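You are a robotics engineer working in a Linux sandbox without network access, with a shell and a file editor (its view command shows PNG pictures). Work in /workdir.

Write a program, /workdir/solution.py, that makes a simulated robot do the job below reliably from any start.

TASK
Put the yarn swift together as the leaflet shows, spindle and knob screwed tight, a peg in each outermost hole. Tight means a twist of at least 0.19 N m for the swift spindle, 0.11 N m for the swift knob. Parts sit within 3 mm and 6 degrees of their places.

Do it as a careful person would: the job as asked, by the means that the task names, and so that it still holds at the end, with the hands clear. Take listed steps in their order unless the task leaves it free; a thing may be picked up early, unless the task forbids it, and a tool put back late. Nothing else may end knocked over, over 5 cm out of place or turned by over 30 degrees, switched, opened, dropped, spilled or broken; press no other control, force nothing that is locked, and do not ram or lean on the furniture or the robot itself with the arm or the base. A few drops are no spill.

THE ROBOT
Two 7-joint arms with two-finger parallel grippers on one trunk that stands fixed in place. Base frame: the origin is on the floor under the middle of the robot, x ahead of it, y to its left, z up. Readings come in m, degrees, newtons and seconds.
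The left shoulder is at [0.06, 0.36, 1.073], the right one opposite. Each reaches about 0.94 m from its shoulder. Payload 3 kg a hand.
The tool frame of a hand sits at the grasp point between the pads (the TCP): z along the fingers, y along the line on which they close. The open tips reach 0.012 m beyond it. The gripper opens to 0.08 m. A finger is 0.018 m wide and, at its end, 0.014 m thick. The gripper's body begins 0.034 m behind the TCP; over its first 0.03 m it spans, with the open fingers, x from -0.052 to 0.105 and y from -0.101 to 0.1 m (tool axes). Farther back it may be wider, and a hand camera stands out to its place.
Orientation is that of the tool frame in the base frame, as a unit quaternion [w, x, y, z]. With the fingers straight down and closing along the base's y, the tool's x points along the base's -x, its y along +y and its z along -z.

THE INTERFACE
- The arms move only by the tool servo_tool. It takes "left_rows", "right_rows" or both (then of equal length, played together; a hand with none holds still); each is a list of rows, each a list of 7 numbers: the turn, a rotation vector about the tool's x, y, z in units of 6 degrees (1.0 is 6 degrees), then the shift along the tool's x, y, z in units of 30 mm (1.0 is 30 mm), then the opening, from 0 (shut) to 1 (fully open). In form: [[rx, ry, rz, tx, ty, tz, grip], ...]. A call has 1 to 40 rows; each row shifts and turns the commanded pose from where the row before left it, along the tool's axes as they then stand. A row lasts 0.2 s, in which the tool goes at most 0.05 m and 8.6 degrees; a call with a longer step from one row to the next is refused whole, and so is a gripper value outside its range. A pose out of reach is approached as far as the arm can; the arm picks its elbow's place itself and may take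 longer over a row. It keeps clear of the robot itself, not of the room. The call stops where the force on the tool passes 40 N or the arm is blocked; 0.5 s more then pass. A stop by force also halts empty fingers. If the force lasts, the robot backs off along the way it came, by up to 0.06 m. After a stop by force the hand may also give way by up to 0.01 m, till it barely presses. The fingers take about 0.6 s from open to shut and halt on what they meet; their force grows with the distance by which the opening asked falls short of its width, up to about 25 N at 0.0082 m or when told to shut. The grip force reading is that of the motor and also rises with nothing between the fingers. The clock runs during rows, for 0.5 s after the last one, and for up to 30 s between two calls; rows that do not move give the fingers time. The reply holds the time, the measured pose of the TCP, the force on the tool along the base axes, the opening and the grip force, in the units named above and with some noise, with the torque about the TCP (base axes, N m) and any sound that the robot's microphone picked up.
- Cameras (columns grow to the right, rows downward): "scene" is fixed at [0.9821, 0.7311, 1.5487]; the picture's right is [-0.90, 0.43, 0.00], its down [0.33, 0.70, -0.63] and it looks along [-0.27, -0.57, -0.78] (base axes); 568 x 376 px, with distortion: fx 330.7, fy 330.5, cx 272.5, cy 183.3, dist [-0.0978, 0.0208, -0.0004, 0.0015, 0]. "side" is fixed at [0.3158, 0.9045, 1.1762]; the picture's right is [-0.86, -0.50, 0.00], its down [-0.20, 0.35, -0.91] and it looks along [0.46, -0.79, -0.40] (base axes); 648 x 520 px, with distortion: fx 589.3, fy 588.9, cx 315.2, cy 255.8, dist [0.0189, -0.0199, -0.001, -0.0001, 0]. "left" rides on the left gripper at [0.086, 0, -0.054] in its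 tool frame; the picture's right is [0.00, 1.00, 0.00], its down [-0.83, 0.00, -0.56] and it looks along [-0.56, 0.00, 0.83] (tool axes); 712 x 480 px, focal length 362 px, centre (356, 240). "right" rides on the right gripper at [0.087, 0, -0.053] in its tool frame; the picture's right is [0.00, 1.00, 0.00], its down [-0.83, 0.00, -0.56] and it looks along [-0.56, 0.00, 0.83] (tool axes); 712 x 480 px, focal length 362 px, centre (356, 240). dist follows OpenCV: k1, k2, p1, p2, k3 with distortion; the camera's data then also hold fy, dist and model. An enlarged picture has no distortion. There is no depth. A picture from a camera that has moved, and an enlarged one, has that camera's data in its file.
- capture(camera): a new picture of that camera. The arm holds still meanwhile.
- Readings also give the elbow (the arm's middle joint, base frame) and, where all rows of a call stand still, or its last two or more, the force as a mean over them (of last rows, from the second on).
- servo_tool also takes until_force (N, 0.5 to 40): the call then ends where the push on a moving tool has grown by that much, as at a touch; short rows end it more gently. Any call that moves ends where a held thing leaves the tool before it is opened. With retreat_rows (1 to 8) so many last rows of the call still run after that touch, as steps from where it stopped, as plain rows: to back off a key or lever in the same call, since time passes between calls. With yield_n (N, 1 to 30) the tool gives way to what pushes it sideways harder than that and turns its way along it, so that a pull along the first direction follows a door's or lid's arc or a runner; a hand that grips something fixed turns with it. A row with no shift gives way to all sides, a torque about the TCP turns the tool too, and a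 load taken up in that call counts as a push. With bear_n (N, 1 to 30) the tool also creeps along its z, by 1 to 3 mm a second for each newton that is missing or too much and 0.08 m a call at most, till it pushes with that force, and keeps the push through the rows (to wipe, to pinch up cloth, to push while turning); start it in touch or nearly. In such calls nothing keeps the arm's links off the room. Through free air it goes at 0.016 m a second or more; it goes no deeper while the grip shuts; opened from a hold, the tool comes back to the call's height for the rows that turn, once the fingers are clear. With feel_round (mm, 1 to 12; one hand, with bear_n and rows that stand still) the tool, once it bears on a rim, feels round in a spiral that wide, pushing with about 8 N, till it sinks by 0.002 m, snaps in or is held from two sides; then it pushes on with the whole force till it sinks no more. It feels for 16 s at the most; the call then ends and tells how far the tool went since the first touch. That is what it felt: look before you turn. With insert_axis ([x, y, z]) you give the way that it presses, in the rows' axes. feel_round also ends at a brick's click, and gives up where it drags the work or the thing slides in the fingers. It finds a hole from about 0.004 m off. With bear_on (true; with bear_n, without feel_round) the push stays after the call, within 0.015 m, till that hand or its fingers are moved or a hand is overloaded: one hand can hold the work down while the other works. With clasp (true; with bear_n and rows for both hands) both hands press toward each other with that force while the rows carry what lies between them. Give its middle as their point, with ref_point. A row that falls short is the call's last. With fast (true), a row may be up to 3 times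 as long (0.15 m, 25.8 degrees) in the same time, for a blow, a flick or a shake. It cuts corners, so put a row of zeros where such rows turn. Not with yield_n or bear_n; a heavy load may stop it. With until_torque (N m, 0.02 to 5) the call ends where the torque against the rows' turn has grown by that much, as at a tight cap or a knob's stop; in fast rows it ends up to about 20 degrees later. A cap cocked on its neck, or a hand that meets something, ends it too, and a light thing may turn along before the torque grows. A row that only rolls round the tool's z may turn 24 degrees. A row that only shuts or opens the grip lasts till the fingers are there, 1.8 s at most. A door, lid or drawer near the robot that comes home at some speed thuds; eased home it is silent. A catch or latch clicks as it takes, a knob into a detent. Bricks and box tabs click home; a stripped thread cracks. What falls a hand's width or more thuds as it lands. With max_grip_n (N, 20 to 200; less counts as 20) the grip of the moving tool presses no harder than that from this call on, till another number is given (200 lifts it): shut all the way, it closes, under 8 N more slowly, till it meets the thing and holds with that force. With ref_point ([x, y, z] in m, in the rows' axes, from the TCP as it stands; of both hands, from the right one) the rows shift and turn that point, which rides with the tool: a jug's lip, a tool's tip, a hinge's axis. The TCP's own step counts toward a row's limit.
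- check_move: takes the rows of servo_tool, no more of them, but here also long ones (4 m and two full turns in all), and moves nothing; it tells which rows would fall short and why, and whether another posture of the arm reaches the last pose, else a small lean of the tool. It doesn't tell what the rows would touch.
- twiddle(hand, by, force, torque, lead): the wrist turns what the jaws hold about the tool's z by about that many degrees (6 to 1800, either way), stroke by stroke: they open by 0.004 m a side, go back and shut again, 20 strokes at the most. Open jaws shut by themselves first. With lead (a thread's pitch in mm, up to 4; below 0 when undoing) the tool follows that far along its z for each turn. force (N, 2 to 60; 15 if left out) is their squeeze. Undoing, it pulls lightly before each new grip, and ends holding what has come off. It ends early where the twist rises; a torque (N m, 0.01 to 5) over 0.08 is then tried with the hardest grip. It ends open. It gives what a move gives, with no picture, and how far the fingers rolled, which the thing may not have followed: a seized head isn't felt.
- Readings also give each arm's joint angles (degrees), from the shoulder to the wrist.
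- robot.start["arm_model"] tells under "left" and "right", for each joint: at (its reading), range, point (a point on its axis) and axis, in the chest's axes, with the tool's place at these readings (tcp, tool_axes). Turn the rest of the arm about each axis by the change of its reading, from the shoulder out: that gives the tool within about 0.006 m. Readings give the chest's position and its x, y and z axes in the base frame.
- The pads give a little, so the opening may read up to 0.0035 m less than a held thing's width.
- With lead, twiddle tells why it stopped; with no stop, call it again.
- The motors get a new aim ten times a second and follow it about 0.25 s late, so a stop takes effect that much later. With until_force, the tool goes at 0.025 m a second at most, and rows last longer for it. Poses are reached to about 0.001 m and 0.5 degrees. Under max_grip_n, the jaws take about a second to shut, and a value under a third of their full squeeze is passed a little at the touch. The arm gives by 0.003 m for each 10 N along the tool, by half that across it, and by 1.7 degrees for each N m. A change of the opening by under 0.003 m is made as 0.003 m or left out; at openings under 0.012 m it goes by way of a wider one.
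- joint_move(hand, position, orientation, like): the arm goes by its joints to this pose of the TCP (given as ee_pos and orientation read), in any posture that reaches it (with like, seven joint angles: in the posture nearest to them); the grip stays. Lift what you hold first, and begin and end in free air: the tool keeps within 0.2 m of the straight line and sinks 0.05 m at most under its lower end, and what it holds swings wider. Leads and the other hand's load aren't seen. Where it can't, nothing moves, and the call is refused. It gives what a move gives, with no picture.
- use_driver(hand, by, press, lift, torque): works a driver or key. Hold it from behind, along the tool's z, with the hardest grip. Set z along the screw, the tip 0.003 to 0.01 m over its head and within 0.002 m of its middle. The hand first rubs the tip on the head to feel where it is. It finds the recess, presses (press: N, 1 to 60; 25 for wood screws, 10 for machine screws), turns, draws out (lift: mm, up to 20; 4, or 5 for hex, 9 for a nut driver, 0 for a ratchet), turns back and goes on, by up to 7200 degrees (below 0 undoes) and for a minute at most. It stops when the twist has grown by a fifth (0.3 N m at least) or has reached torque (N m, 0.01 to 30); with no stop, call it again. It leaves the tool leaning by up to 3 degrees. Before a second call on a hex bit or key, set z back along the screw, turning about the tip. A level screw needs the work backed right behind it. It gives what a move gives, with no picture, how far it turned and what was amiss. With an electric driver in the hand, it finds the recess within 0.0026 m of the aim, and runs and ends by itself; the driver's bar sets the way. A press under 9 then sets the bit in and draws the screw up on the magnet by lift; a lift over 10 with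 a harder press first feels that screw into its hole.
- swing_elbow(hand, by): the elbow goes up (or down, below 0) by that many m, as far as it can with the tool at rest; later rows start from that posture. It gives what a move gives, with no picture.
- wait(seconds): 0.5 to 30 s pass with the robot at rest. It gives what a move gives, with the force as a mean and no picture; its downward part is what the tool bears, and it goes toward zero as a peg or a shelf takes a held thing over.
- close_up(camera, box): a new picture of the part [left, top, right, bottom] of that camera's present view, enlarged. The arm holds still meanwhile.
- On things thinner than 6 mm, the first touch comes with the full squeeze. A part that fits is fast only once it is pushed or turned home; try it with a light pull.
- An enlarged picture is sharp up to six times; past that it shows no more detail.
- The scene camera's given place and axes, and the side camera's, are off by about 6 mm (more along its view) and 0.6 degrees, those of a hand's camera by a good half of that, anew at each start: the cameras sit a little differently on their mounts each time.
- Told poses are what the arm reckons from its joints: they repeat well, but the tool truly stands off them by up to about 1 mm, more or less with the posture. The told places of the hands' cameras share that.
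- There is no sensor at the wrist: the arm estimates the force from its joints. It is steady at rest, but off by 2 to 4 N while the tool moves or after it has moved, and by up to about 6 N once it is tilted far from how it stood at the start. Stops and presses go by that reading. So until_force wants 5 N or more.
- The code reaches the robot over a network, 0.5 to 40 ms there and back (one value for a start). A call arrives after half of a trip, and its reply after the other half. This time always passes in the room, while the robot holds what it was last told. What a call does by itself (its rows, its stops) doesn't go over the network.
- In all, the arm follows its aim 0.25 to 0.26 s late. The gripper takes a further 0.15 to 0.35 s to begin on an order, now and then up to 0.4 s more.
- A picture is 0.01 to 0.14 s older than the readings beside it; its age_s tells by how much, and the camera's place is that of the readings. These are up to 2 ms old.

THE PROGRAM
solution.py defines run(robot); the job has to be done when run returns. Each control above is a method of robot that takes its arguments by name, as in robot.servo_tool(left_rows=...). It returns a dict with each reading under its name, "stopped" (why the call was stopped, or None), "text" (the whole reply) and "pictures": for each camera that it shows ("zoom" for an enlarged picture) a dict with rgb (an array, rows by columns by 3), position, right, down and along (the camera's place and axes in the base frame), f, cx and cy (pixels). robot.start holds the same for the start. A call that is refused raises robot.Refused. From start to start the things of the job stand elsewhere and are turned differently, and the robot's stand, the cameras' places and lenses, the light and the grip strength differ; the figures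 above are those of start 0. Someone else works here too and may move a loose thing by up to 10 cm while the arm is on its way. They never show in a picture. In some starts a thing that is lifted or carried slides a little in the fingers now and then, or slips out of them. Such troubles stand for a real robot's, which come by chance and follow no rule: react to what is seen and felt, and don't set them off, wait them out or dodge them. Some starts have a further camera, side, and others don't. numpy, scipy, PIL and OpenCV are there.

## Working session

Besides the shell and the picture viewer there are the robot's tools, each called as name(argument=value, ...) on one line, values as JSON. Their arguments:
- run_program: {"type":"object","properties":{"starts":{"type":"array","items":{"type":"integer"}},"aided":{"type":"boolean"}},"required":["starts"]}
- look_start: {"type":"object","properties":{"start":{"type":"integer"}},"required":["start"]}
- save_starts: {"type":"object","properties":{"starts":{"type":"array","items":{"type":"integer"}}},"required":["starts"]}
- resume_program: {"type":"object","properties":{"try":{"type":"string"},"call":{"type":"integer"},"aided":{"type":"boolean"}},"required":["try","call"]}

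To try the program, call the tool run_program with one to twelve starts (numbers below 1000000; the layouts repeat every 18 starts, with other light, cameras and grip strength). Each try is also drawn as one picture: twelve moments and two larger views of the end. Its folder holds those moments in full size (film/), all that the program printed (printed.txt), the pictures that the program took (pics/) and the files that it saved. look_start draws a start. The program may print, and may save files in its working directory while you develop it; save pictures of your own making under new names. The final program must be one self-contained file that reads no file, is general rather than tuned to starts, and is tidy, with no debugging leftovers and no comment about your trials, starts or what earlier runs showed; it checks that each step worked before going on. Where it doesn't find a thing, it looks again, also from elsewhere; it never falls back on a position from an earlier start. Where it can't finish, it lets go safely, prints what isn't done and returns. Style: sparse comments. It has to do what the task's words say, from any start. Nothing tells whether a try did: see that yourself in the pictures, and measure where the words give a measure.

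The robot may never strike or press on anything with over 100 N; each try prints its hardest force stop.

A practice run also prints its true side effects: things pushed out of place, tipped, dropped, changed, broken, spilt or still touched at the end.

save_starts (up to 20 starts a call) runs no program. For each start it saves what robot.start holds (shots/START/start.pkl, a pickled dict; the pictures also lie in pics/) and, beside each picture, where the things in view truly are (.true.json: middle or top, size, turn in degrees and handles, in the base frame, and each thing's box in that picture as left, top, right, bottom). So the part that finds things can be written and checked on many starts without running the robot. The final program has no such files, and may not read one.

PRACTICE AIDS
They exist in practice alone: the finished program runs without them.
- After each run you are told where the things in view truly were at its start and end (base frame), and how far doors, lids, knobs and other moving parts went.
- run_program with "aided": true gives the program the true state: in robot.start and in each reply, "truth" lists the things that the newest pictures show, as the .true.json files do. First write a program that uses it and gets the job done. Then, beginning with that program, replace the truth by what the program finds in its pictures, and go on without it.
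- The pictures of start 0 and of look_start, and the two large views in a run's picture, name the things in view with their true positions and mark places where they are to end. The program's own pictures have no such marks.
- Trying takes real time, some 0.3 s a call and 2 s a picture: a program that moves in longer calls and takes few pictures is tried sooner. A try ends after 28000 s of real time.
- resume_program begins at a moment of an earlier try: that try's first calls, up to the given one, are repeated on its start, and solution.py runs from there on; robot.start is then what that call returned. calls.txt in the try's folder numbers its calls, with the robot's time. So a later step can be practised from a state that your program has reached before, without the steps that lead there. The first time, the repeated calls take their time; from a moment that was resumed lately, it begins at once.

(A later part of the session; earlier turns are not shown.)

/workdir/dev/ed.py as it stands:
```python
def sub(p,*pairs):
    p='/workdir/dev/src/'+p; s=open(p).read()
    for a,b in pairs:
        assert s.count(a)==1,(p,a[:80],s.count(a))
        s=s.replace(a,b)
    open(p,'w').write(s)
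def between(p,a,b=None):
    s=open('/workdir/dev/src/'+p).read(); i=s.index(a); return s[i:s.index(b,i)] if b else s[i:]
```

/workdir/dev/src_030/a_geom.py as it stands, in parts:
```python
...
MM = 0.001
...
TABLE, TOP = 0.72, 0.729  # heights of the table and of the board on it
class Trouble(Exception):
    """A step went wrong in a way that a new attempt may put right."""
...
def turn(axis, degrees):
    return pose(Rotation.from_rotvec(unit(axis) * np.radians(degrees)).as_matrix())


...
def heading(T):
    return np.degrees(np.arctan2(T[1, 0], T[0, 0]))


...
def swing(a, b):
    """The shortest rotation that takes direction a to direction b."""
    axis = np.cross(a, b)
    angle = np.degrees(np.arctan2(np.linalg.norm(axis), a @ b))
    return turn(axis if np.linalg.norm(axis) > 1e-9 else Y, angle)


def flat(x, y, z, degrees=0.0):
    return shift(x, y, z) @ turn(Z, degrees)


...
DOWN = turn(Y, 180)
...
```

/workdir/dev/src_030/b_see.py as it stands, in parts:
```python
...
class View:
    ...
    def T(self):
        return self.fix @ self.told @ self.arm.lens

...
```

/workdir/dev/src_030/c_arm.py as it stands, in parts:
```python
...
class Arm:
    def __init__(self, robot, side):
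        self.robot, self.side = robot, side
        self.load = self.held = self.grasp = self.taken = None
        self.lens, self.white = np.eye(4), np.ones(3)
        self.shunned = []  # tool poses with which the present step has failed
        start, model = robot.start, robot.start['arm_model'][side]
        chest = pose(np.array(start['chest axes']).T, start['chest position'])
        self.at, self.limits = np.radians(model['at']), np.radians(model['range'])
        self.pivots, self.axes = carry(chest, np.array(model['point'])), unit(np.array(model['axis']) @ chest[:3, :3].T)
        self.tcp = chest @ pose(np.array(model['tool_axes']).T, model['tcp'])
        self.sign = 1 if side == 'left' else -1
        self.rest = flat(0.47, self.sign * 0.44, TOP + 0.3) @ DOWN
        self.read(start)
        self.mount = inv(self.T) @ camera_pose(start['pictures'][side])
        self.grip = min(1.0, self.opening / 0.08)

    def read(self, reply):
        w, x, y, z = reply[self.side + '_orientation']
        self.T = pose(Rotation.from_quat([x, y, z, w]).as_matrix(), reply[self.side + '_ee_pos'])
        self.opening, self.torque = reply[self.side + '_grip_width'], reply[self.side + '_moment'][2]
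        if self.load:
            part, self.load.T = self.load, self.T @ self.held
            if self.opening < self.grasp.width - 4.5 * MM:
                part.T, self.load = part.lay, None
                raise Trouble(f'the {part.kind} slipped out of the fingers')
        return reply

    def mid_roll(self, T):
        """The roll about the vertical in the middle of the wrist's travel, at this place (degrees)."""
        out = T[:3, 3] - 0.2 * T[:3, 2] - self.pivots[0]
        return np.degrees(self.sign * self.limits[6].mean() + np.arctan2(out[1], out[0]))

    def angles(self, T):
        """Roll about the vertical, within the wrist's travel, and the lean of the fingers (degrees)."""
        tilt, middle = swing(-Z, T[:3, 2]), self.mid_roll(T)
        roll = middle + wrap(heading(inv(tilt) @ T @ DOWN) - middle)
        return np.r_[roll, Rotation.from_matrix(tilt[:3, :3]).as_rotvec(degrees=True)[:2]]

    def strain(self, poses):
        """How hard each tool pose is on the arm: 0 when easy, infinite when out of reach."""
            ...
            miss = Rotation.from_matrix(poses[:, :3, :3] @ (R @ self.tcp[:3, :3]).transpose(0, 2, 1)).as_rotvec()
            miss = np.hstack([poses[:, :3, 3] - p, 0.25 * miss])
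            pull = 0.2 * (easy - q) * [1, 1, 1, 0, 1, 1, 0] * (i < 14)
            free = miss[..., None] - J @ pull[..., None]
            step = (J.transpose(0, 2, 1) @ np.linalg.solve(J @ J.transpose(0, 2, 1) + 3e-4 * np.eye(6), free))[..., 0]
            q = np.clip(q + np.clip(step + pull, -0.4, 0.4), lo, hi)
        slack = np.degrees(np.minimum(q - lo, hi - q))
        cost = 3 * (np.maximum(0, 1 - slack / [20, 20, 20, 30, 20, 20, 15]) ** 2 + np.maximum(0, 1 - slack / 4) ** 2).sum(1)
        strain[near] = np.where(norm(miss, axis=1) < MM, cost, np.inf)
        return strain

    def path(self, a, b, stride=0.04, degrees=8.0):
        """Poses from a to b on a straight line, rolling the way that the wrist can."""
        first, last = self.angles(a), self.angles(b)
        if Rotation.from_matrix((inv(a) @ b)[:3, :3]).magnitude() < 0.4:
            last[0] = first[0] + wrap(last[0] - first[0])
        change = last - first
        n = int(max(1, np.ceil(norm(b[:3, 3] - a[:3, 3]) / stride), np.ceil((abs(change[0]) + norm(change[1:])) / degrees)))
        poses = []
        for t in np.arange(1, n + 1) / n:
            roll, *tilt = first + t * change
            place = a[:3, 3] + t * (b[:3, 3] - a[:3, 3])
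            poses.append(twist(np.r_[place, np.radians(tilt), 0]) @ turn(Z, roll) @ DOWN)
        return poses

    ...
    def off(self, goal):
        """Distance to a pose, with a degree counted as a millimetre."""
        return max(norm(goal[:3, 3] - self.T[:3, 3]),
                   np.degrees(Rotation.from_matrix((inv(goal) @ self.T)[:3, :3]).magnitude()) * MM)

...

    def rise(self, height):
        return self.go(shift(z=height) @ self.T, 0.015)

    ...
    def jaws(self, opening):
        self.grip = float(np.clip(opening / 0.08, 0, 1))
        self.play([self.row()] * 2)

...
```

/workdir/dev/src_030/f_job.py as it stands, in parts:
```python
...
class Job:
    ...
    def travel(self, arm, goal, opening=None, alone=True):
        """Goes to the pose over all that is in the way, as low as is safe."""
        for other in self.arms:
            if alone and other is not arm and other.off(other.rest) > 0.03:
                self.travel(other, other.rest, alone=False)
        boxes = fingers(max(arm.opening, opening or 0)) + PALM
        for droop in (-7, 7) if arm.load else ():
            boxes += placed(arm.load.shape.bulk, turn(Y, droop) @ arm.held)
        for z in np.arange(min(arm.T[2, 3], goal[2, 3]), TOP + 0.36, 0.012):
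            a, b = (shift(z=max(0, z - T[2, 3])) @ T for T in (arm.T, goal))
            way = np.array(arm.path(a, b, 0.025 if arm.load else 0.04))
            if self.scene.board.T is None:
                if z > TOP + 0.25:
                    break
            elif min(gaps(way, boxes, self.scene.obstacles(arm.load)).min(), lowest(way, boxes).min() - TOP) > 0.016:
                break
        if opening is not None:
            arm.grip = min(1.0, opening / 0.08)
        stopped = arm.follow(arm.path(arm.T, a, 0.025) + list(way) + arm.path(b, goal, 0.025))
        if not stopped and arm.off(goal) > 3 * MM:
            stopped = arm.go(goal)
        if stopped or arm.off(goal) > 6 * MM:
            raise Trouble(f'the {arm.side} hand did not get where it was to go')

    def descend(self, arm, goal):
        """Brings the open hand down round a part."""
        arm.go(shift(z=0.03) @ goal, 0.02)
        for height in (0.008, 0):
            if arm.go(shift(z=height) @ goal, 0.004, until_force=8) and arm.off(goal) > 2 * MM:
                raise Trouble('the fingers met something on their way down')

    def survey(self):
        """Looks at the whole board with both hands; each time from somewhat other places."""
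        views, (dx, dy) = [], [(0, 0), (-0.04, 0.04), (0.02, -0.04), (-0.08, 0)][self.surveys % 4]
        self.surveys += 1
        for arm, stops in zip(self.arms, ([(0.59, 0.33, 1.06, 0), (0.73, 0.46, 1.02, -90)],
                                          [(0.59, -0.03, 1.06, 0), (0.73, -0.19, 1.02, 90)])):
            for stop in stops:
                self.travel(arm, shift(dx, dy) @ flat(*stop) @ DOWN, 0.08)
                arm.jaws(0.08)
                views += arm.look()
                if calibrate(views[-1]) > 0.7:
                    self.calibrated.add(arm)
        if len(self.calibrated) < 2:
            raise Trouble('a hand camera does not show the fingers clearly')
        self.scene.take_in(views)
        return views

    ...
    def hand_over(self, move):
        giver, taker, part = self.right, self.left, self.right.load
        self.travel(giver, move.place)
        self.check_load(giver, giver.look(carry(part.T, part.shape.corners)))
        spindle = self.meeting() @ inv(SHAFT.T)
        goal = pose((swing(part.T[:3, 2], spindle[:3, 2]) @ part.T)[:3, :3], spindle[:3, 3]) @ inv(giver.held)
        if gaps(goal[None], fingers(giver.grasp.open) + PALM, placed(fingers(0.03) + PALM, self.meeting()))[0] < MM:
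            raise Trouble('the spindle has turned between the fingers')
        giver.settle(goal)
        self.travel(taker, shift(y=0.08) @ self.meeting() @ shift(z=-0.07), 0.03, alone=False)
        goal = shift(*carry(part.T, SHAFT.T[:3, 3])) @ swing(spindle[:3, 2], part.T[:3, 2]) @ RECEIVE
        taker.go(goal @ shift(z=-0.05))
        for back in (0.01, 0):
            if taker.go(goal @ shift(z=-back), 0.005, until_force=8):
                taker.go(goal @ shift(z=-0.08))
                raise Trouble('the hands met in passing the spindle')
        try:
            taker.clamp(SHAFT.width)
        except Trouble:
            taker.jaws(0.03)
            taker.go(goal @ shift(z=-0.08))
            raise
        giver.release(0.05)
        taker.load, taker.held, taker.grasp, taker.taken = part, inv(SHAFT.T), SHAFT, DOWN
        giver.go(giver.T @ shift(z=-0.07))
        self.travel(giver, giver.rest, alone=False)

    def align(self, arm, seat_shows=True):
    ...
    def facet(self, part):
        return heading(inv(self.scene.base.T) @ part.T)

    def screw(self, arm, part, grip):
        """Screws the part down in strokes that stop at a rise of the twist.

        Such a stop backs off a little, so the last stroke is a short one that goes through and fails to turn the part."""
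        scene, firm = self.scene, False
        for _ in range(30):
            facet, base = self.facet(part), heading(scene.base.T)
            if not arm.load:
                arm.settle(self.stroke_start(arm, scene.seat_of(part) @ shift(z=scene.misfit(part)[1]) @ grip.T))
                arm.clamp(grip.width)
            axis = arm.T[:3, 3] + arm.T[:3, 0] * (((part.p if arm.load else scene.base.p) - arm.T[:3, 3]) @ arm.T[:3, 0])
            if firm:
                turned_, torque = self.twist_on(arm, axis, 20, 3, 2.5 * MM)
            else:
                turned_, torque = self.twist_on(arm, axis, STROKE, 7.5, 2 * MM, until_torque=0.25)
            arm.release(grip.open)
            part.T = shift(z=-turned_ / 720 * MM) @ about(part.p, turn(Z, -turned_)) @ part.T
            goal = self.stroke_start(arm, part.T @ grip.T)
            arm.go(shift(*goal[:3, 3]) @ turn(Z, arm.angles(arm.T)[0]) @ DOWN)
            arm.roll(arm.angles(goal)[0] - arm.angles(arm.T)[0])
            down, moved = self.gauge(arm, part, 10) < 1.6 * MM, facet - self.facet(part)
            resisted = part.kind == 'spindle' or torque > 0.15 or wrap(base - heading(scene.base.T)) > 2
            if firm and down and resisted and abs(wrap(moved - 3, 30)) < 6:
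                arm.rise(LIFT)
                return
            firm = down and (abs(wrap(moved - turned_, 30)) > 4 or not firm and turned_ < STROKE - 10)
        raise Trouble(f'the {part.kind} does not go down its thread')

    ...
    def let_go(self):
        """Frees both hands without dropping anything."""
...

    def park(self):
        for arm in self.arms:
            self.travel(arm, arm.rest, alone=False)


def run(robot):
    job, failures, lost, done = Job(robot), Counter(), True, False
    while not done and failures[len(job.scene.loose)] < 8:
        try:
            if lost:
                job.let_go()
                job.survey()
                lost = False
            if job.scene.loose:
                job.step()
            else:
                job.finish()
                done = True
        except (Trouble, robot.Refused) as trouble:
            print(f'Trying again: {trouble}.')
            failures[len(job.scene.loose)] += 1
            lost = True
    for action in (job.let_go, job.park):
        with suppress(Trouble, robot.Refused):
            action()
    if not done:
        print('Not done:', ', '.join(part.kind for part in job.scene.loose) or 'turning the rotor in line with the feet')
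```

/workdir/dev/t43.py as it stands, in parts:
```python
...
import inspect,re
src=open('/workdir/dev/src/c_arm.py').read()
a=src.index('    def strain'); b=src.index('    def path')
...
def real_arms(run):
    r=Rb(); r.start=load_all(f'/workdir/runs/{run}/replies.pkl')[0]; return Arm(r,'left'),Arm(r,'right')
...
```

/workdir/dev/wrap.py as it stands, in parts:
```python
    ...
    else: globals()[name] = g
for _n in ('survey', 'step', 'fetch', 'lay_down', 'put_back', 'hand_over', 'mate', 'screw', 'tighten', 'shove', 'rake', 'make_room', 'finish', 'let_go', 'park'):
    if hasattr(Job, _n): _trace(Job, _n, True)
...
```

```bash
cd /workdir; head -12 runs/031_start5/printed.txt | cut -c1-200; sed -n '/^   19 /,$p' runs/031_start5/trace.txt | grep -v '^==' | cut -c1-260
```

```text
before ([0.755, -0.077, 0.74], 0.0, 0)
stopped in row 7 (right hand): the force on the tool changed by as much as was asked; the commanded pose now lies on the row's line, as far along as the tool got -0.0006434048969395922
after stopped in row 7 (right hand): the force on the tool passed its limit at 40 N (the readings are from after the stop); the commanded pose is now the measured one ([0.756, -0.075, 0.74], -1.0, 0)
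before ([0.756, -0.075, 0.74], -1.0, 0)
stopped in row 7 (right hand): the force on the tool changed by as much as was asked; the commanded pose now lies on the row's line, as far along as the tool got 2.3344044688400345e-06
after None ([0.754, -0.078, 0.74], 0.0, 0)
before ([0.754, -0.078, 0.74], 0.0, 0)
stopped in row 7 (right hand): the force on the tool changed by as much as was asked; the commanded pose now lies on the row's line, as far along as the tool got -2.8310687127941492e-14
after None ([0.754, -0.078, 0.74], 0.0, 0)
t: 92.2
left_ee_pos: [0.7546, 0.1693, 0.8597]
left_orientation: [-0.001, -0.5, 0.866, -0.001]
   19 servo_t R9 p[710.4,-78.5,802.9] F[1.7,0.1,1.1] M[-0.15,0.18,-0.01] w0.0/27.1 q[10,50,16,86,-18,47,-57] t37.2  | 
   20 servo_t R2 p[710.2,-78.6,803.0] F[1.7,0.1,1.1] M[-0.15,0.18,-0.02] w0.0/26.9 q[10,50,17,86,-18,47,-57] t38.1  | 
   21 servo_t R1 p[710.2,-78.7,803.0] F[1.7,0.1,1.1] M[-0.14,0.18,-0.01] w0.0/26.5 q[10,50,17,86,-18,47,-57] t38.8  | 
   22 capture camera=right pic#5
   23 servo_t R4 p[710.4,-77.6,771.2] F[0.4,-0.8,0.6] M[0.01,-0.05,0.14] w0.0/27.7 q[10,53,16,85,-18,44,-57] t40.2  | 
   24 servo_t R7 p[710.6,-77.5,762.9] F[0.9,0.7,2.1] M[-0.11,0.03,0.11] w0.0/26.5 q[10,54,16,84,-18,44,-57] t42.2 until_force=6 | stopped in row 7 (right hand): the force on the tool changed by as much as was asked; the commanded pose now lies on the row's lin
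   25 servo_t R2 p[710.6,-77.5,762.9] F[0.4,0.4,4.6] M[-0.13,0.02,0.1] w0.0/27.0 q[10,54,16,84,-18,44,-57] t43.1  | 
   26 servo_t R11 p[711.3,-61.0,762.7] F[-2.1,0.4,2.9] M[-0.06,-0.06,0.0] w0.0/0.1 q[12,56,16,82,-18,45,-56] t44.9  | stopped in row 7 (right hand): the force on the tool passed its limit at 40 N (the readings are from after the stop); the commanded pose is no
   27 servo_t R3 p[710.7,-61.4,802.3] F[2.1,1.4,1.6] M[-0.06,0.15,-0.07] w0.0/0.1 q[11,51,17,84,-18,48,-56] t46.0  | 
   28 servo_t R1 p[710.8,-61.3,802.3] F[1.9,1.3,2.0] M[-0.04,0.14,-0.07] w0.0/0.1 q[11,51,17,84,-18,48,-56] t46.8  | 
   29 capture camera=right pic#6
   30 servo_t R5 p[711.0,-73.4,805.9] F[0.5,0.0,0.5] M[-0.06,0.05,-0.02] w0.0/0.0 q[23,55,7,72,-28,66,-48] t48.7  | 
   31 servo_t R2 p[711.0,-73.7,805.8] F[0.4,0.0,0.5] M[-0.05,0.05,-0.02] w0.0/0.1 q[23,55,7,72,-28,66,-48] t49.6  | 
   32 servo_t R1 p[711.1,-73.7,805.9] F[0.3,-0.1,0.5] M[-0.06,0.04,-0.02] w0.0/0.0 q[23,55,7,72,-28,66,-48] t50.4  | 
   33 capture camera=right pic#7
   34 servo_t R4 p[711.1,-74.7,773.5] F[2.3,0.4,2.0] M[0.03,0.21,-0.08] w0.0/0.1 q[24,59,7,71,-28,64,-47] t51.7  | 
   35 servo_t R7 p[711.0,-74.5,765.5] F[0.6,2.0,1.8] M[-0.16,0.08,-0.02] w0.0/0.0 q[24,60,7,70,-28,65,-47] t53.7 until_force=6 | stopped in row 7 (right hand): the force on the tool changed by as much as was asked; the commanded pose now lies on the row's line
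   36 servo_t R2 p[711.1,-74.4,765.4] F[-1.1,0.8,5.7] M[-0.17,0.06,-0.03] w0.0/0.1 q[24,60,6,70,-28,65,-47] t54.6  | 
   37 servo_t R8 p[692.3,-92.6,765.4] F[0.7,2.8,9.2] M[0.19,-0.14,0.01] w0.0/0.7 q[22,55,6,80,-29,60,-46] t56.7  | 
   38 servo_t R3 p[690.9,-95.0,800.6] F[-0.2,0.1,0.8] M[-0.13,-0.03,0.03] w0.0/0.1 q[22,51,7,82,-28,62,-47] t57.9  | 
   39 servo_t R1 p[691.1,-94.9,801.0] F[-0.1,0.3,0.5] M[-0.13,-0.04,0.03] w0.0/0.1 q[22,51,7,81,-28,62,-47] t58.6  | 
   40 capture camera=right pic#8
   41 servo_t R5 p[664.2,-77.4,802.9] F[-0.3,-0.7,1.9] M[0.03,-0.04,0.05] w0.0/0.2 q[10,43,17,98,-18,41,-54] t60.5  | 
   42 servo_t R2 p[664.2,-77.1,803.0] F[-0.2,-0.7,1.9] M[0.03,-0.02,0.05] w0.0/0.1 q[10,43,17,98,-18,41,-54] t61.4  | 
   43 servo_t R1 p[664.2,-77.1,803.0] F[-0.2,-0.7,1.9] M[0.02,-0.03,0.05] w0.0/0.0 q[10,43,17,98,-18,41,-54] t62.2  | 
   44 capture camera=right pic#9
   45 servo_t R4 p[663.8,-77.9,771.7] F[0.4,-1.1,1.4] M[0.08,0.06,0.06] w0.0/0.1 q[10,47,16,97,-19,39,-54] t63.5  | 
   46 servo_t R7 p[664.6,-78.3,763.0] F[-0.5,0.8,0.7] M[-0.06,-0.05,0.1] w0.0/0.3 q[10,48,16,97,-19,37,-54] t65.5 until_force=6 | stopped in row 7 (right hand): the force on the tool changed by as much as was asked; the commanded pose now lies on the row's lin
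   47 servo_t R2 p[664.7,-78.5,763.0] F[-0.3,0.8,0.7] M[-0.05,-0.06,0.1] w0.0/0.0 q[10,48,16,97,-19,37,-54] t66.4  | 
   48 servo_t R8 p[684.4,-59.1,764.8] F[0.7,-1.6,4.3] M[-0.38,0.06,-0.01] w0.0/0.0 q[12,51,16,90,-19,41,-54] t68.5  | 
   49 servo_t R3 p[684.1,-58.1,802.5] F[1.5,2.7,0.1] M[-0.35,0.2,-0.03] w0.0/0.0 q[11,47,17,91,-18,44,-54] t69.6  | 
   50 servo_t R1 p[684.1,-58.0,803.0] F[2.8,3.2,0.3] M[-0.38,0.33,-0.01] w0.0/0.0 q[11,47,17,91,-18,44,-54] t70.3  | 
   51 capture camera=right pic#10
   52 servo_t R15 p[471.4,-440.7,1030.0] F[3.2,1.2,0.6] M[-0.15,0.3,0.0] w0.0/0.1 q[-13,-19,2,146,0,54,-12] t74.1  | 
   53 servo_t L13 p[754.2,168.8,859.9] F[-0.6,-1.0,-1.1] M[0.02,0.09,-0.23] w30.2/0.0 q[12,44,4,84,-4,52,77] t78.0  | 
   54 servo_t L13 p[754.1,169.3,859.6] F[-0.8,-0.3,0.4] M[-0.04,0.09,-0.14] w30.2/0.0 q[-18,56,46,82,-43,61,-159] t81.1  | 
   55 servo_t L13 p[754.6,169.1,860.1] F[0.9,-2.5,-1.1] M[0.31,0.23,-0.03] w30.2/0.0 q[12,45,4,84,-4,52,78] t84.4  | 
   56 servo_t L13 p[754.6,169.1,860.1] F[-0.2,-1.5,0.3] M[0.07,-0.01,-0.14] w30.2/0.1 q[-18,56,45,82,-42,60,-159] t87.5  | 
   57 servo_t L13 p[754.6,169.9,859.4] F[0.6,-0.2,-0.8] M[-0.06,0.06,-0.1] w30.2/0.1 q[13,44,3,84,-2,52,77] t90.6  | 
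   58 servo_t L1 p[754.6,169.2,859.8] F[0.2,0.0,0.1] M[-0.05,0.14,-0.09] w30.2/0.0 q[13,44,3,84,-3,52,77] t91.3  | 
   59 capture camera=left pic#11
   60 swing_e L0 p[754.6,169.3,859.7] F[0.1,0.0,0.0] M[-0.05,0.14,-0.1] w30.2/0.1 q[13,44,3,84,-3,52,77] t92.2 hand=left by=0.2 | left hand out of reach,approached as far as the arm can: row 1
   61 swing_e L0 p[754.6,169.3,859.7] F[0.1,0.0,0.0] M[-0.06,0.14,-0.09] w30.2/0.2 q[13,44,3,84,-3,52,77] t93.0 hand=left by=0.2 | left hand out of reach,approached as far as the arm can: row 1
   62 joint_m L0 p[629.9,560.4,1030.3] F[0.9,-2.8,-3.8] M[0.18,0.09,-0.09] w30.2/0.0 q[-20,12,1,109,0,59,-19] t96.2 hand=left position=[0.63,0.56,1.03] orientation=[0,0,1,0] like=[0,10,0,110,0,55,0] | 
   63 joint_m L0 p[630.2,560.0,1029.6] F[2.1,-2.1,0.4] M[0.14,0.32,0.13] w30.2/0.1 q[136,-13,-153,110,-7,59,-14] t101.3 hand=left position=[0.63,0.56,1.03] orientation=[0,0,1,0] like=[160,-12,-150,110,0,55,0] | 
   64 joint_m L0 p[630.0,560.0,1030.2] F[2.1,-1.0,2.4] M[0.21,0.32,0.01] w30.2/0.0 q[-19,12,0,110,0,59,-19] t106.4 hand=left position=[0.63,0.56,1.03] orientation=[0,0,1,0] like=[0,10,0,110,0,55,0] | 
```

View /workdir/runs/031_start5/film.png

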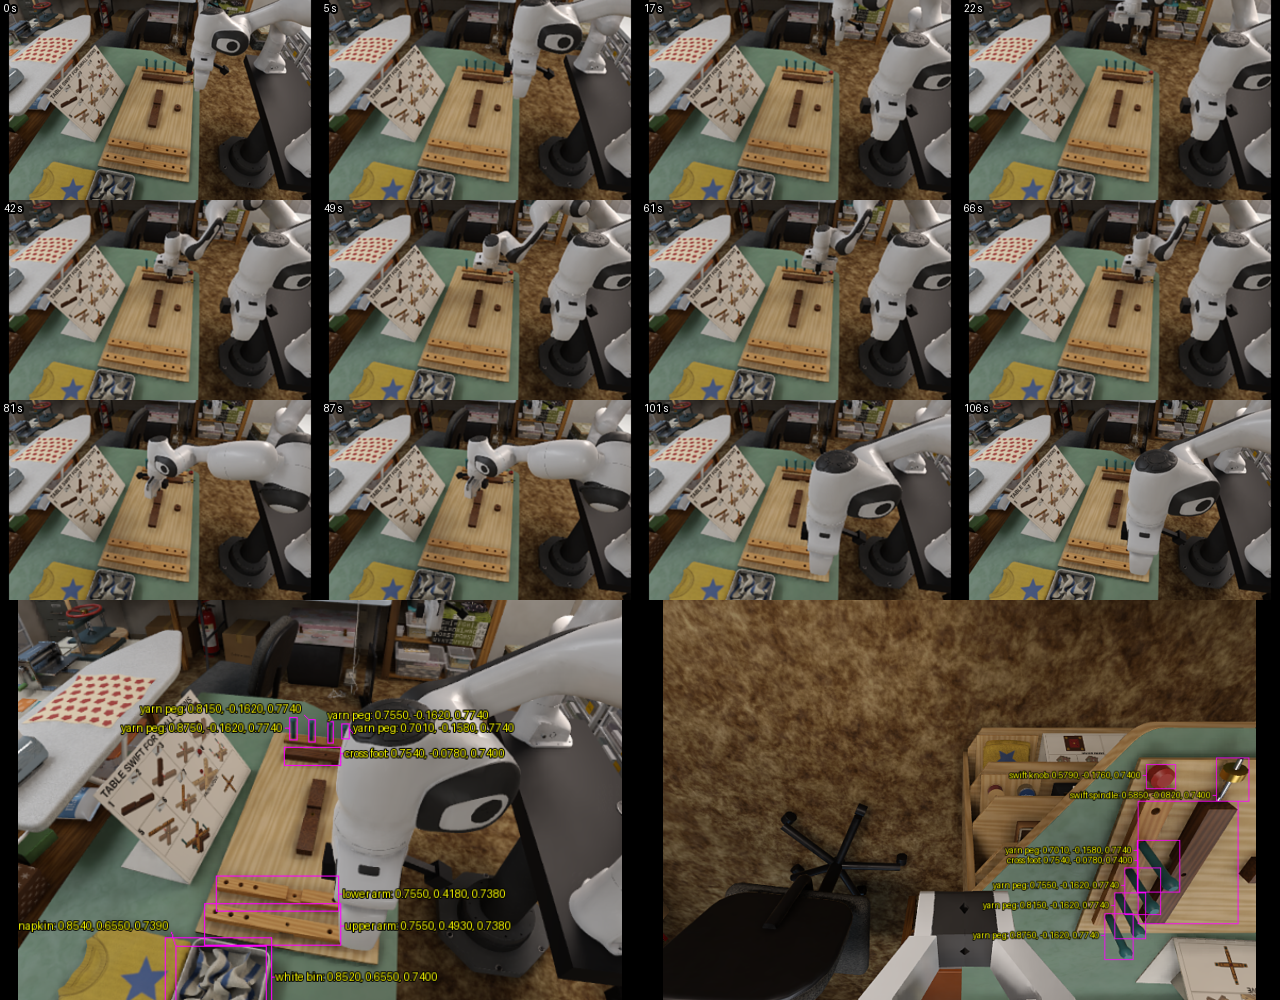

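```bash
cd /workdir; python3 - <<'EOF'
exec(open('/workdir/dev/ed.py').read())
sub('c_arm.py',
("self.rest = flat(0.47, self.sign * 0.44, TOP + 0.3) @ DOWN","self.rest = flat(0.63, self.sign * 0.56, TOP + 0.3) @ DOWN"),
("""        self.opening, self.torque = reply[self.side + '_grip_width'], reply[self.side + '_moment'][2]
""","""        self.opening, self.torque = reply[self.side + '_grip_width'], reply[self.side + '_moment'][2]
        self.joints = np.radians(reply[self.side + '_joint angles'])
"""),
("""    def angles(self, T):
        \"\"\"Roll about the vertical, within the wrist's travel, and the lean of the fingers (degrees).\"\"\"
        tilt, middle = swing(-Z, T[:3, 2]), self.mid_roll(T)
""","""    def angles(self, T, bias=0.0):
        \"\"\"Roll about the vertical, within the wrist's travel, and the lean of the fingers (degrees).\"\"\"
        tilt, middle = swing(-Z, T[:3, 2]), self.mid_roll(T) + bias
"""),
("""        first, last = self.angles(a), self.angles(b)
""","""        wound = self.sign * np.degrees(self.joints[6] - self.limits[6].mean())
        first, last = self.angles(a, wound / 2), self.angles(b)
"""),
("""        strain[near] = np.where(""","""        cost += 3 * np.maximum(0, 1 - np.degrees(q[:, 5]) / 20) ** 2  # a straight wrist can't turn every way
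        strain[near] = np.where("""),
("""    def rise(self, height):""","""    def lift_elbow(self):
        if abs(np.sin(self.joints[1]) * np.sin(self.joints[2])) > 0.35:
            self.read(self.robot.swing_elbow(hand=self.side, by=0.2))

    def unwind(self):
        \"\"\"Goes to the place of rest by the joints, into the plain posture.\"\"\"
        self.read(self.robot.joint_move(hand=self.side, position=self.rest[:3, 3].tolist(), orientation=[0, 0, 1, 0],
                                        like=[-20, 12, 0, 110, 0, 60, -20]))

    def rise(self, height):"""))
sub('f_job.py',
("""            if alone and other is not arm and other.off(other.rest) > 0.03:
                self.travel(other, other.rest, alone=False)
        boxes""","""            if alone and other is not arm:
                self.park(other)
        arm.lift_elbow()
        boxes"""),
("""        if stopped or arm.off(goal) > 6 * MM:
            raise Trouble(f'the {arm.side} hand did not get where it was to go')
""","""        if stopped or arm.off(goal) > 6 * MM:
            if not arm.load and not arm.rise(max(0, TOP + 0.25 - arm.T[2, 3])) and arm.T[2, 3] > TOP + 0.22:
                arm.unwind()
            raise Trouble(f'the {arm.side} hand did not get where it was to go')

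    def park(self, arm):
        if arm.off(arm.rest) > 0.03:
            self.travel(arm, arm.rest, alone=False)
        if np.abs(arm.joints[[2, 4]]).max() > 0.6:
            arm.unwind()
"""),
(between('f_job.py',"        views, (dx, dy) = []","                arm.jaws(0.08)"),
"""        views, (dx, dy) = [], [(0, 0), (0.04, 0.04), (0.02, -0.04), (0.07, 0)][self.surveys % 4]
        self.surveys += 1
        for arm, (y0, y1) in zip(self.arms, ((0.33, 0.46), (-0.03, -0.19))):
            for stop in (flat(0.61 + dx, y0 + dy, 1.06) @ turn(Y, 4 + 140 * dx), flat(0.73 - dx, y1 + dy, 1.02, -90 * arm.sign)):
                self.travel(arm, stop @ DOWN, 0.08)
"""),
("        self.travel(giver, giver.rest, alone=False)\n","        self.park(giver)\n"),
("""            facet, base = self.facet(part), heading(scene.base.T)
            start = flat(""","""            facet, base = self.facet(part), heading(scene.base.T)
            arm.shunned.append(starts[i])
            start = flat("""),
("""
    def park(self):
        for arm in self.arms:
            self.travel(arm, arm.rest, alone=False)
""",""),
("""    for action in (job.let_go, job.park):
        with suppress(Trouble, robot.Refused):
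            action()
""","""    with suppress(Trouble, robot.Refused):
        job.let_go()
    for arm in job.arms:
        with suppress(Trouble, robot.Refused):
            job.park(arm)
"""))
EOF
sed -i "s/'let_go', 'park')/'let_go')/" dev/wrap.py
cat > dev/t45.py <<'EOF'
import sys; sys.argv=sys.argv[:1]; __name__='x'
exec(open('/workdir/dev/t43.py').read())
L,R=real_arms('030_start39')
for dx,dy in [(0, 0), (0.04, 0.04), (0.02, -0.04), (0.07, 0)]:
  for arm,(y0,y1) in zip((L,R),((0.33, 0.46), (-0.03, -0.19))):
    for stop in (flat(0.61 + dx, y0 + dy, 1.06) @ turn(Y, 4 + 140 * dx), flat(0.73 - dx, y1 + dy, 1.02, -90 * arm.sign)):
        print(arm.side,dx,dy,arm.solve(stop@DOWN)[1].round())
for arm in (L,R): print(arm.solve(arm.rest)[1].round())
EOF
OMP_NUM_THREADS=1 python3 dev/t45.py; OMP_NUM_THREADS=1 python3 dev/t10.py 0 1 3 5 | cut -c1-700
```

```text
left 0 0 [[  3.   3.   0. 115.   0.  65.   3.]]
left 0 0 [[ -9.  25.  -0.  91.   0.  64. -99.]]
right 0 0 [[30. 19.  1. 94.  2. 71. 30.]]
right 0 0 [[ 14.  28.   0.  87.  -0.  65. -76.]]
left 0.04 0.04 [[ -1.  13.  -0. 101.  -0.  75.  -1.]]
left 0.04 0.04 [[ -13.   19.   -0.  100.    0.   61. -103.]]
right 0.04 0.04 [[29. 34.  2. 69.  4. 85. 30.]]
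right 0.04 0.04 [[ 18.  23.   0.  95.  -0.  62. -72.]]
left 0.02 -0.04 [[  7.   9.   0. 107.   1.  70.   6.]]
left 0.02 -0.04 [[ -5.  21.  -0.  98.   0.  61. -95.]]
right 0.02 -0.04 [[25. 20.  1. 92.  3. 74. 25.]]
right 0.02 -0.04 [[ 11.  22.   0.  95.  -0.  62. -79.]]
left 0.07 0 [[ 2. 22.  0. 88.  1. 84.  2.]]
left 0.07 0 [[ -9.  13.  -0. 109.   0.  58. -99.]]
right 0.07 0 [[25. 41.  3. 59.  4. 93. 27.]]
right 0.07 0 [[ 16.  16.   0. 106.  -0.  59. -74.]]
[[-19.  12.  -0. 110.   0.  59. -19.]]
[[-19.  12.   0. 110.  -0.  59. -19.]]
0:  | foo R c15.2 x71 t34 r180>180 | spi R c4.3 x2 t102 r48>-90 | rin L c4.3 x-0 t0 r-0>0 | kno L c11.6 x-2 t-25 r0 ASIDE[ 0.6  -0.08] | low L c2.8 x36 t0 r0>-90 | upp L c3.6 x50 t0 r-0>0 | kno L c1.4 x-0 t0 r-0>60 | peg R c2.1 x0 t0 r0>0[0.76 0.01] | peg R c2.1 x0 t0 r0>70[0.6  0.17] SPIN-90 | peg R c2.2 x0 t0 r-0>0[0.76 0.01] SPIN-90 | peg R c3.2 x0 t-25 r0>0[0.76 0.01] 7s
1:  | rin L c10.5 x-0 t0 r-0 ASIDE[0.65 0.07] | foo R c15.2 x71 t34 r180>180 | spi R c4.1 x2 t102 r-39>-90 | rin L c4.3 x-0 t0 r0>0 | kno L c10.0 x-0 t-12 r-60 ASIDE[0.65 0.02] | low L c3.4 x36 t0 r-0>-90 | upp L c3.6 x50 t0 r0>0 | kno L c1.4 x-0 t0 r0>60 | peg R c2.1 x0 t0 r0>0[0.76 0.01] | peg R c2.1 x0 t0 r0>70[0.6  0.17] SPIN-90 | peg R c2.2 x0 t0 r0>0[0.76 0.01] SPIN-90 | peg R c3.2 x0 t-25 r0>0[0.76 0.01] 7s
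3:  | rin L c10.5 x-0 t0 r0 ASIDE[0.65 0.07] | foo R c15.2 x71 t34 r180>180 | spi R c4.8 x2 t102 r-2>-90 | rin L c4.3 x-0 t0 r0>0 | low L c2.8 x36 t0 r0>-90 | upp L c3.6 x50 t0 r-0>0 | kno L c1.4 x-0 t0 r0>60 | peg R c2.1 x0 t0 r0>0[0.76 0.01] | peg R c2.1 x0 t0 r0>70[0.6  0.17] SPIN-90 | peg R c2.2 x0 t0 r-0>0[0.76 0.01] SPIN-90 | peg R c3.2 x0 t-25 r0>0[0.76 0.01] 6s
5:  | rin L c10.5 x-0 t0 r0 ASIDE[0.65 0.07] | foo R c15.2 x71 t34 r180>180 | spi R c4.0 x-2 t-102 r14>90 | rin L c4.3 x-0 t0 r-0>-0 | low L c2.8 x36 t0 r0>-90 | upp L c3.6 x50 t0 r0>0 | kno L c1.4 x-0 t0 r0>60 | peg R c2.1 x0 t0 r0>0[0.76 0.01] | peg R c2.1 x0 t0 r-0>70[0.6  0.17] SPIN-90 | peg R c2.2 x0 t0 r-0>0[0.76 0.01] SPIN-90 | peg R c3.2 x0 t-25 r-0>0[0.76 0.01] 6s
```

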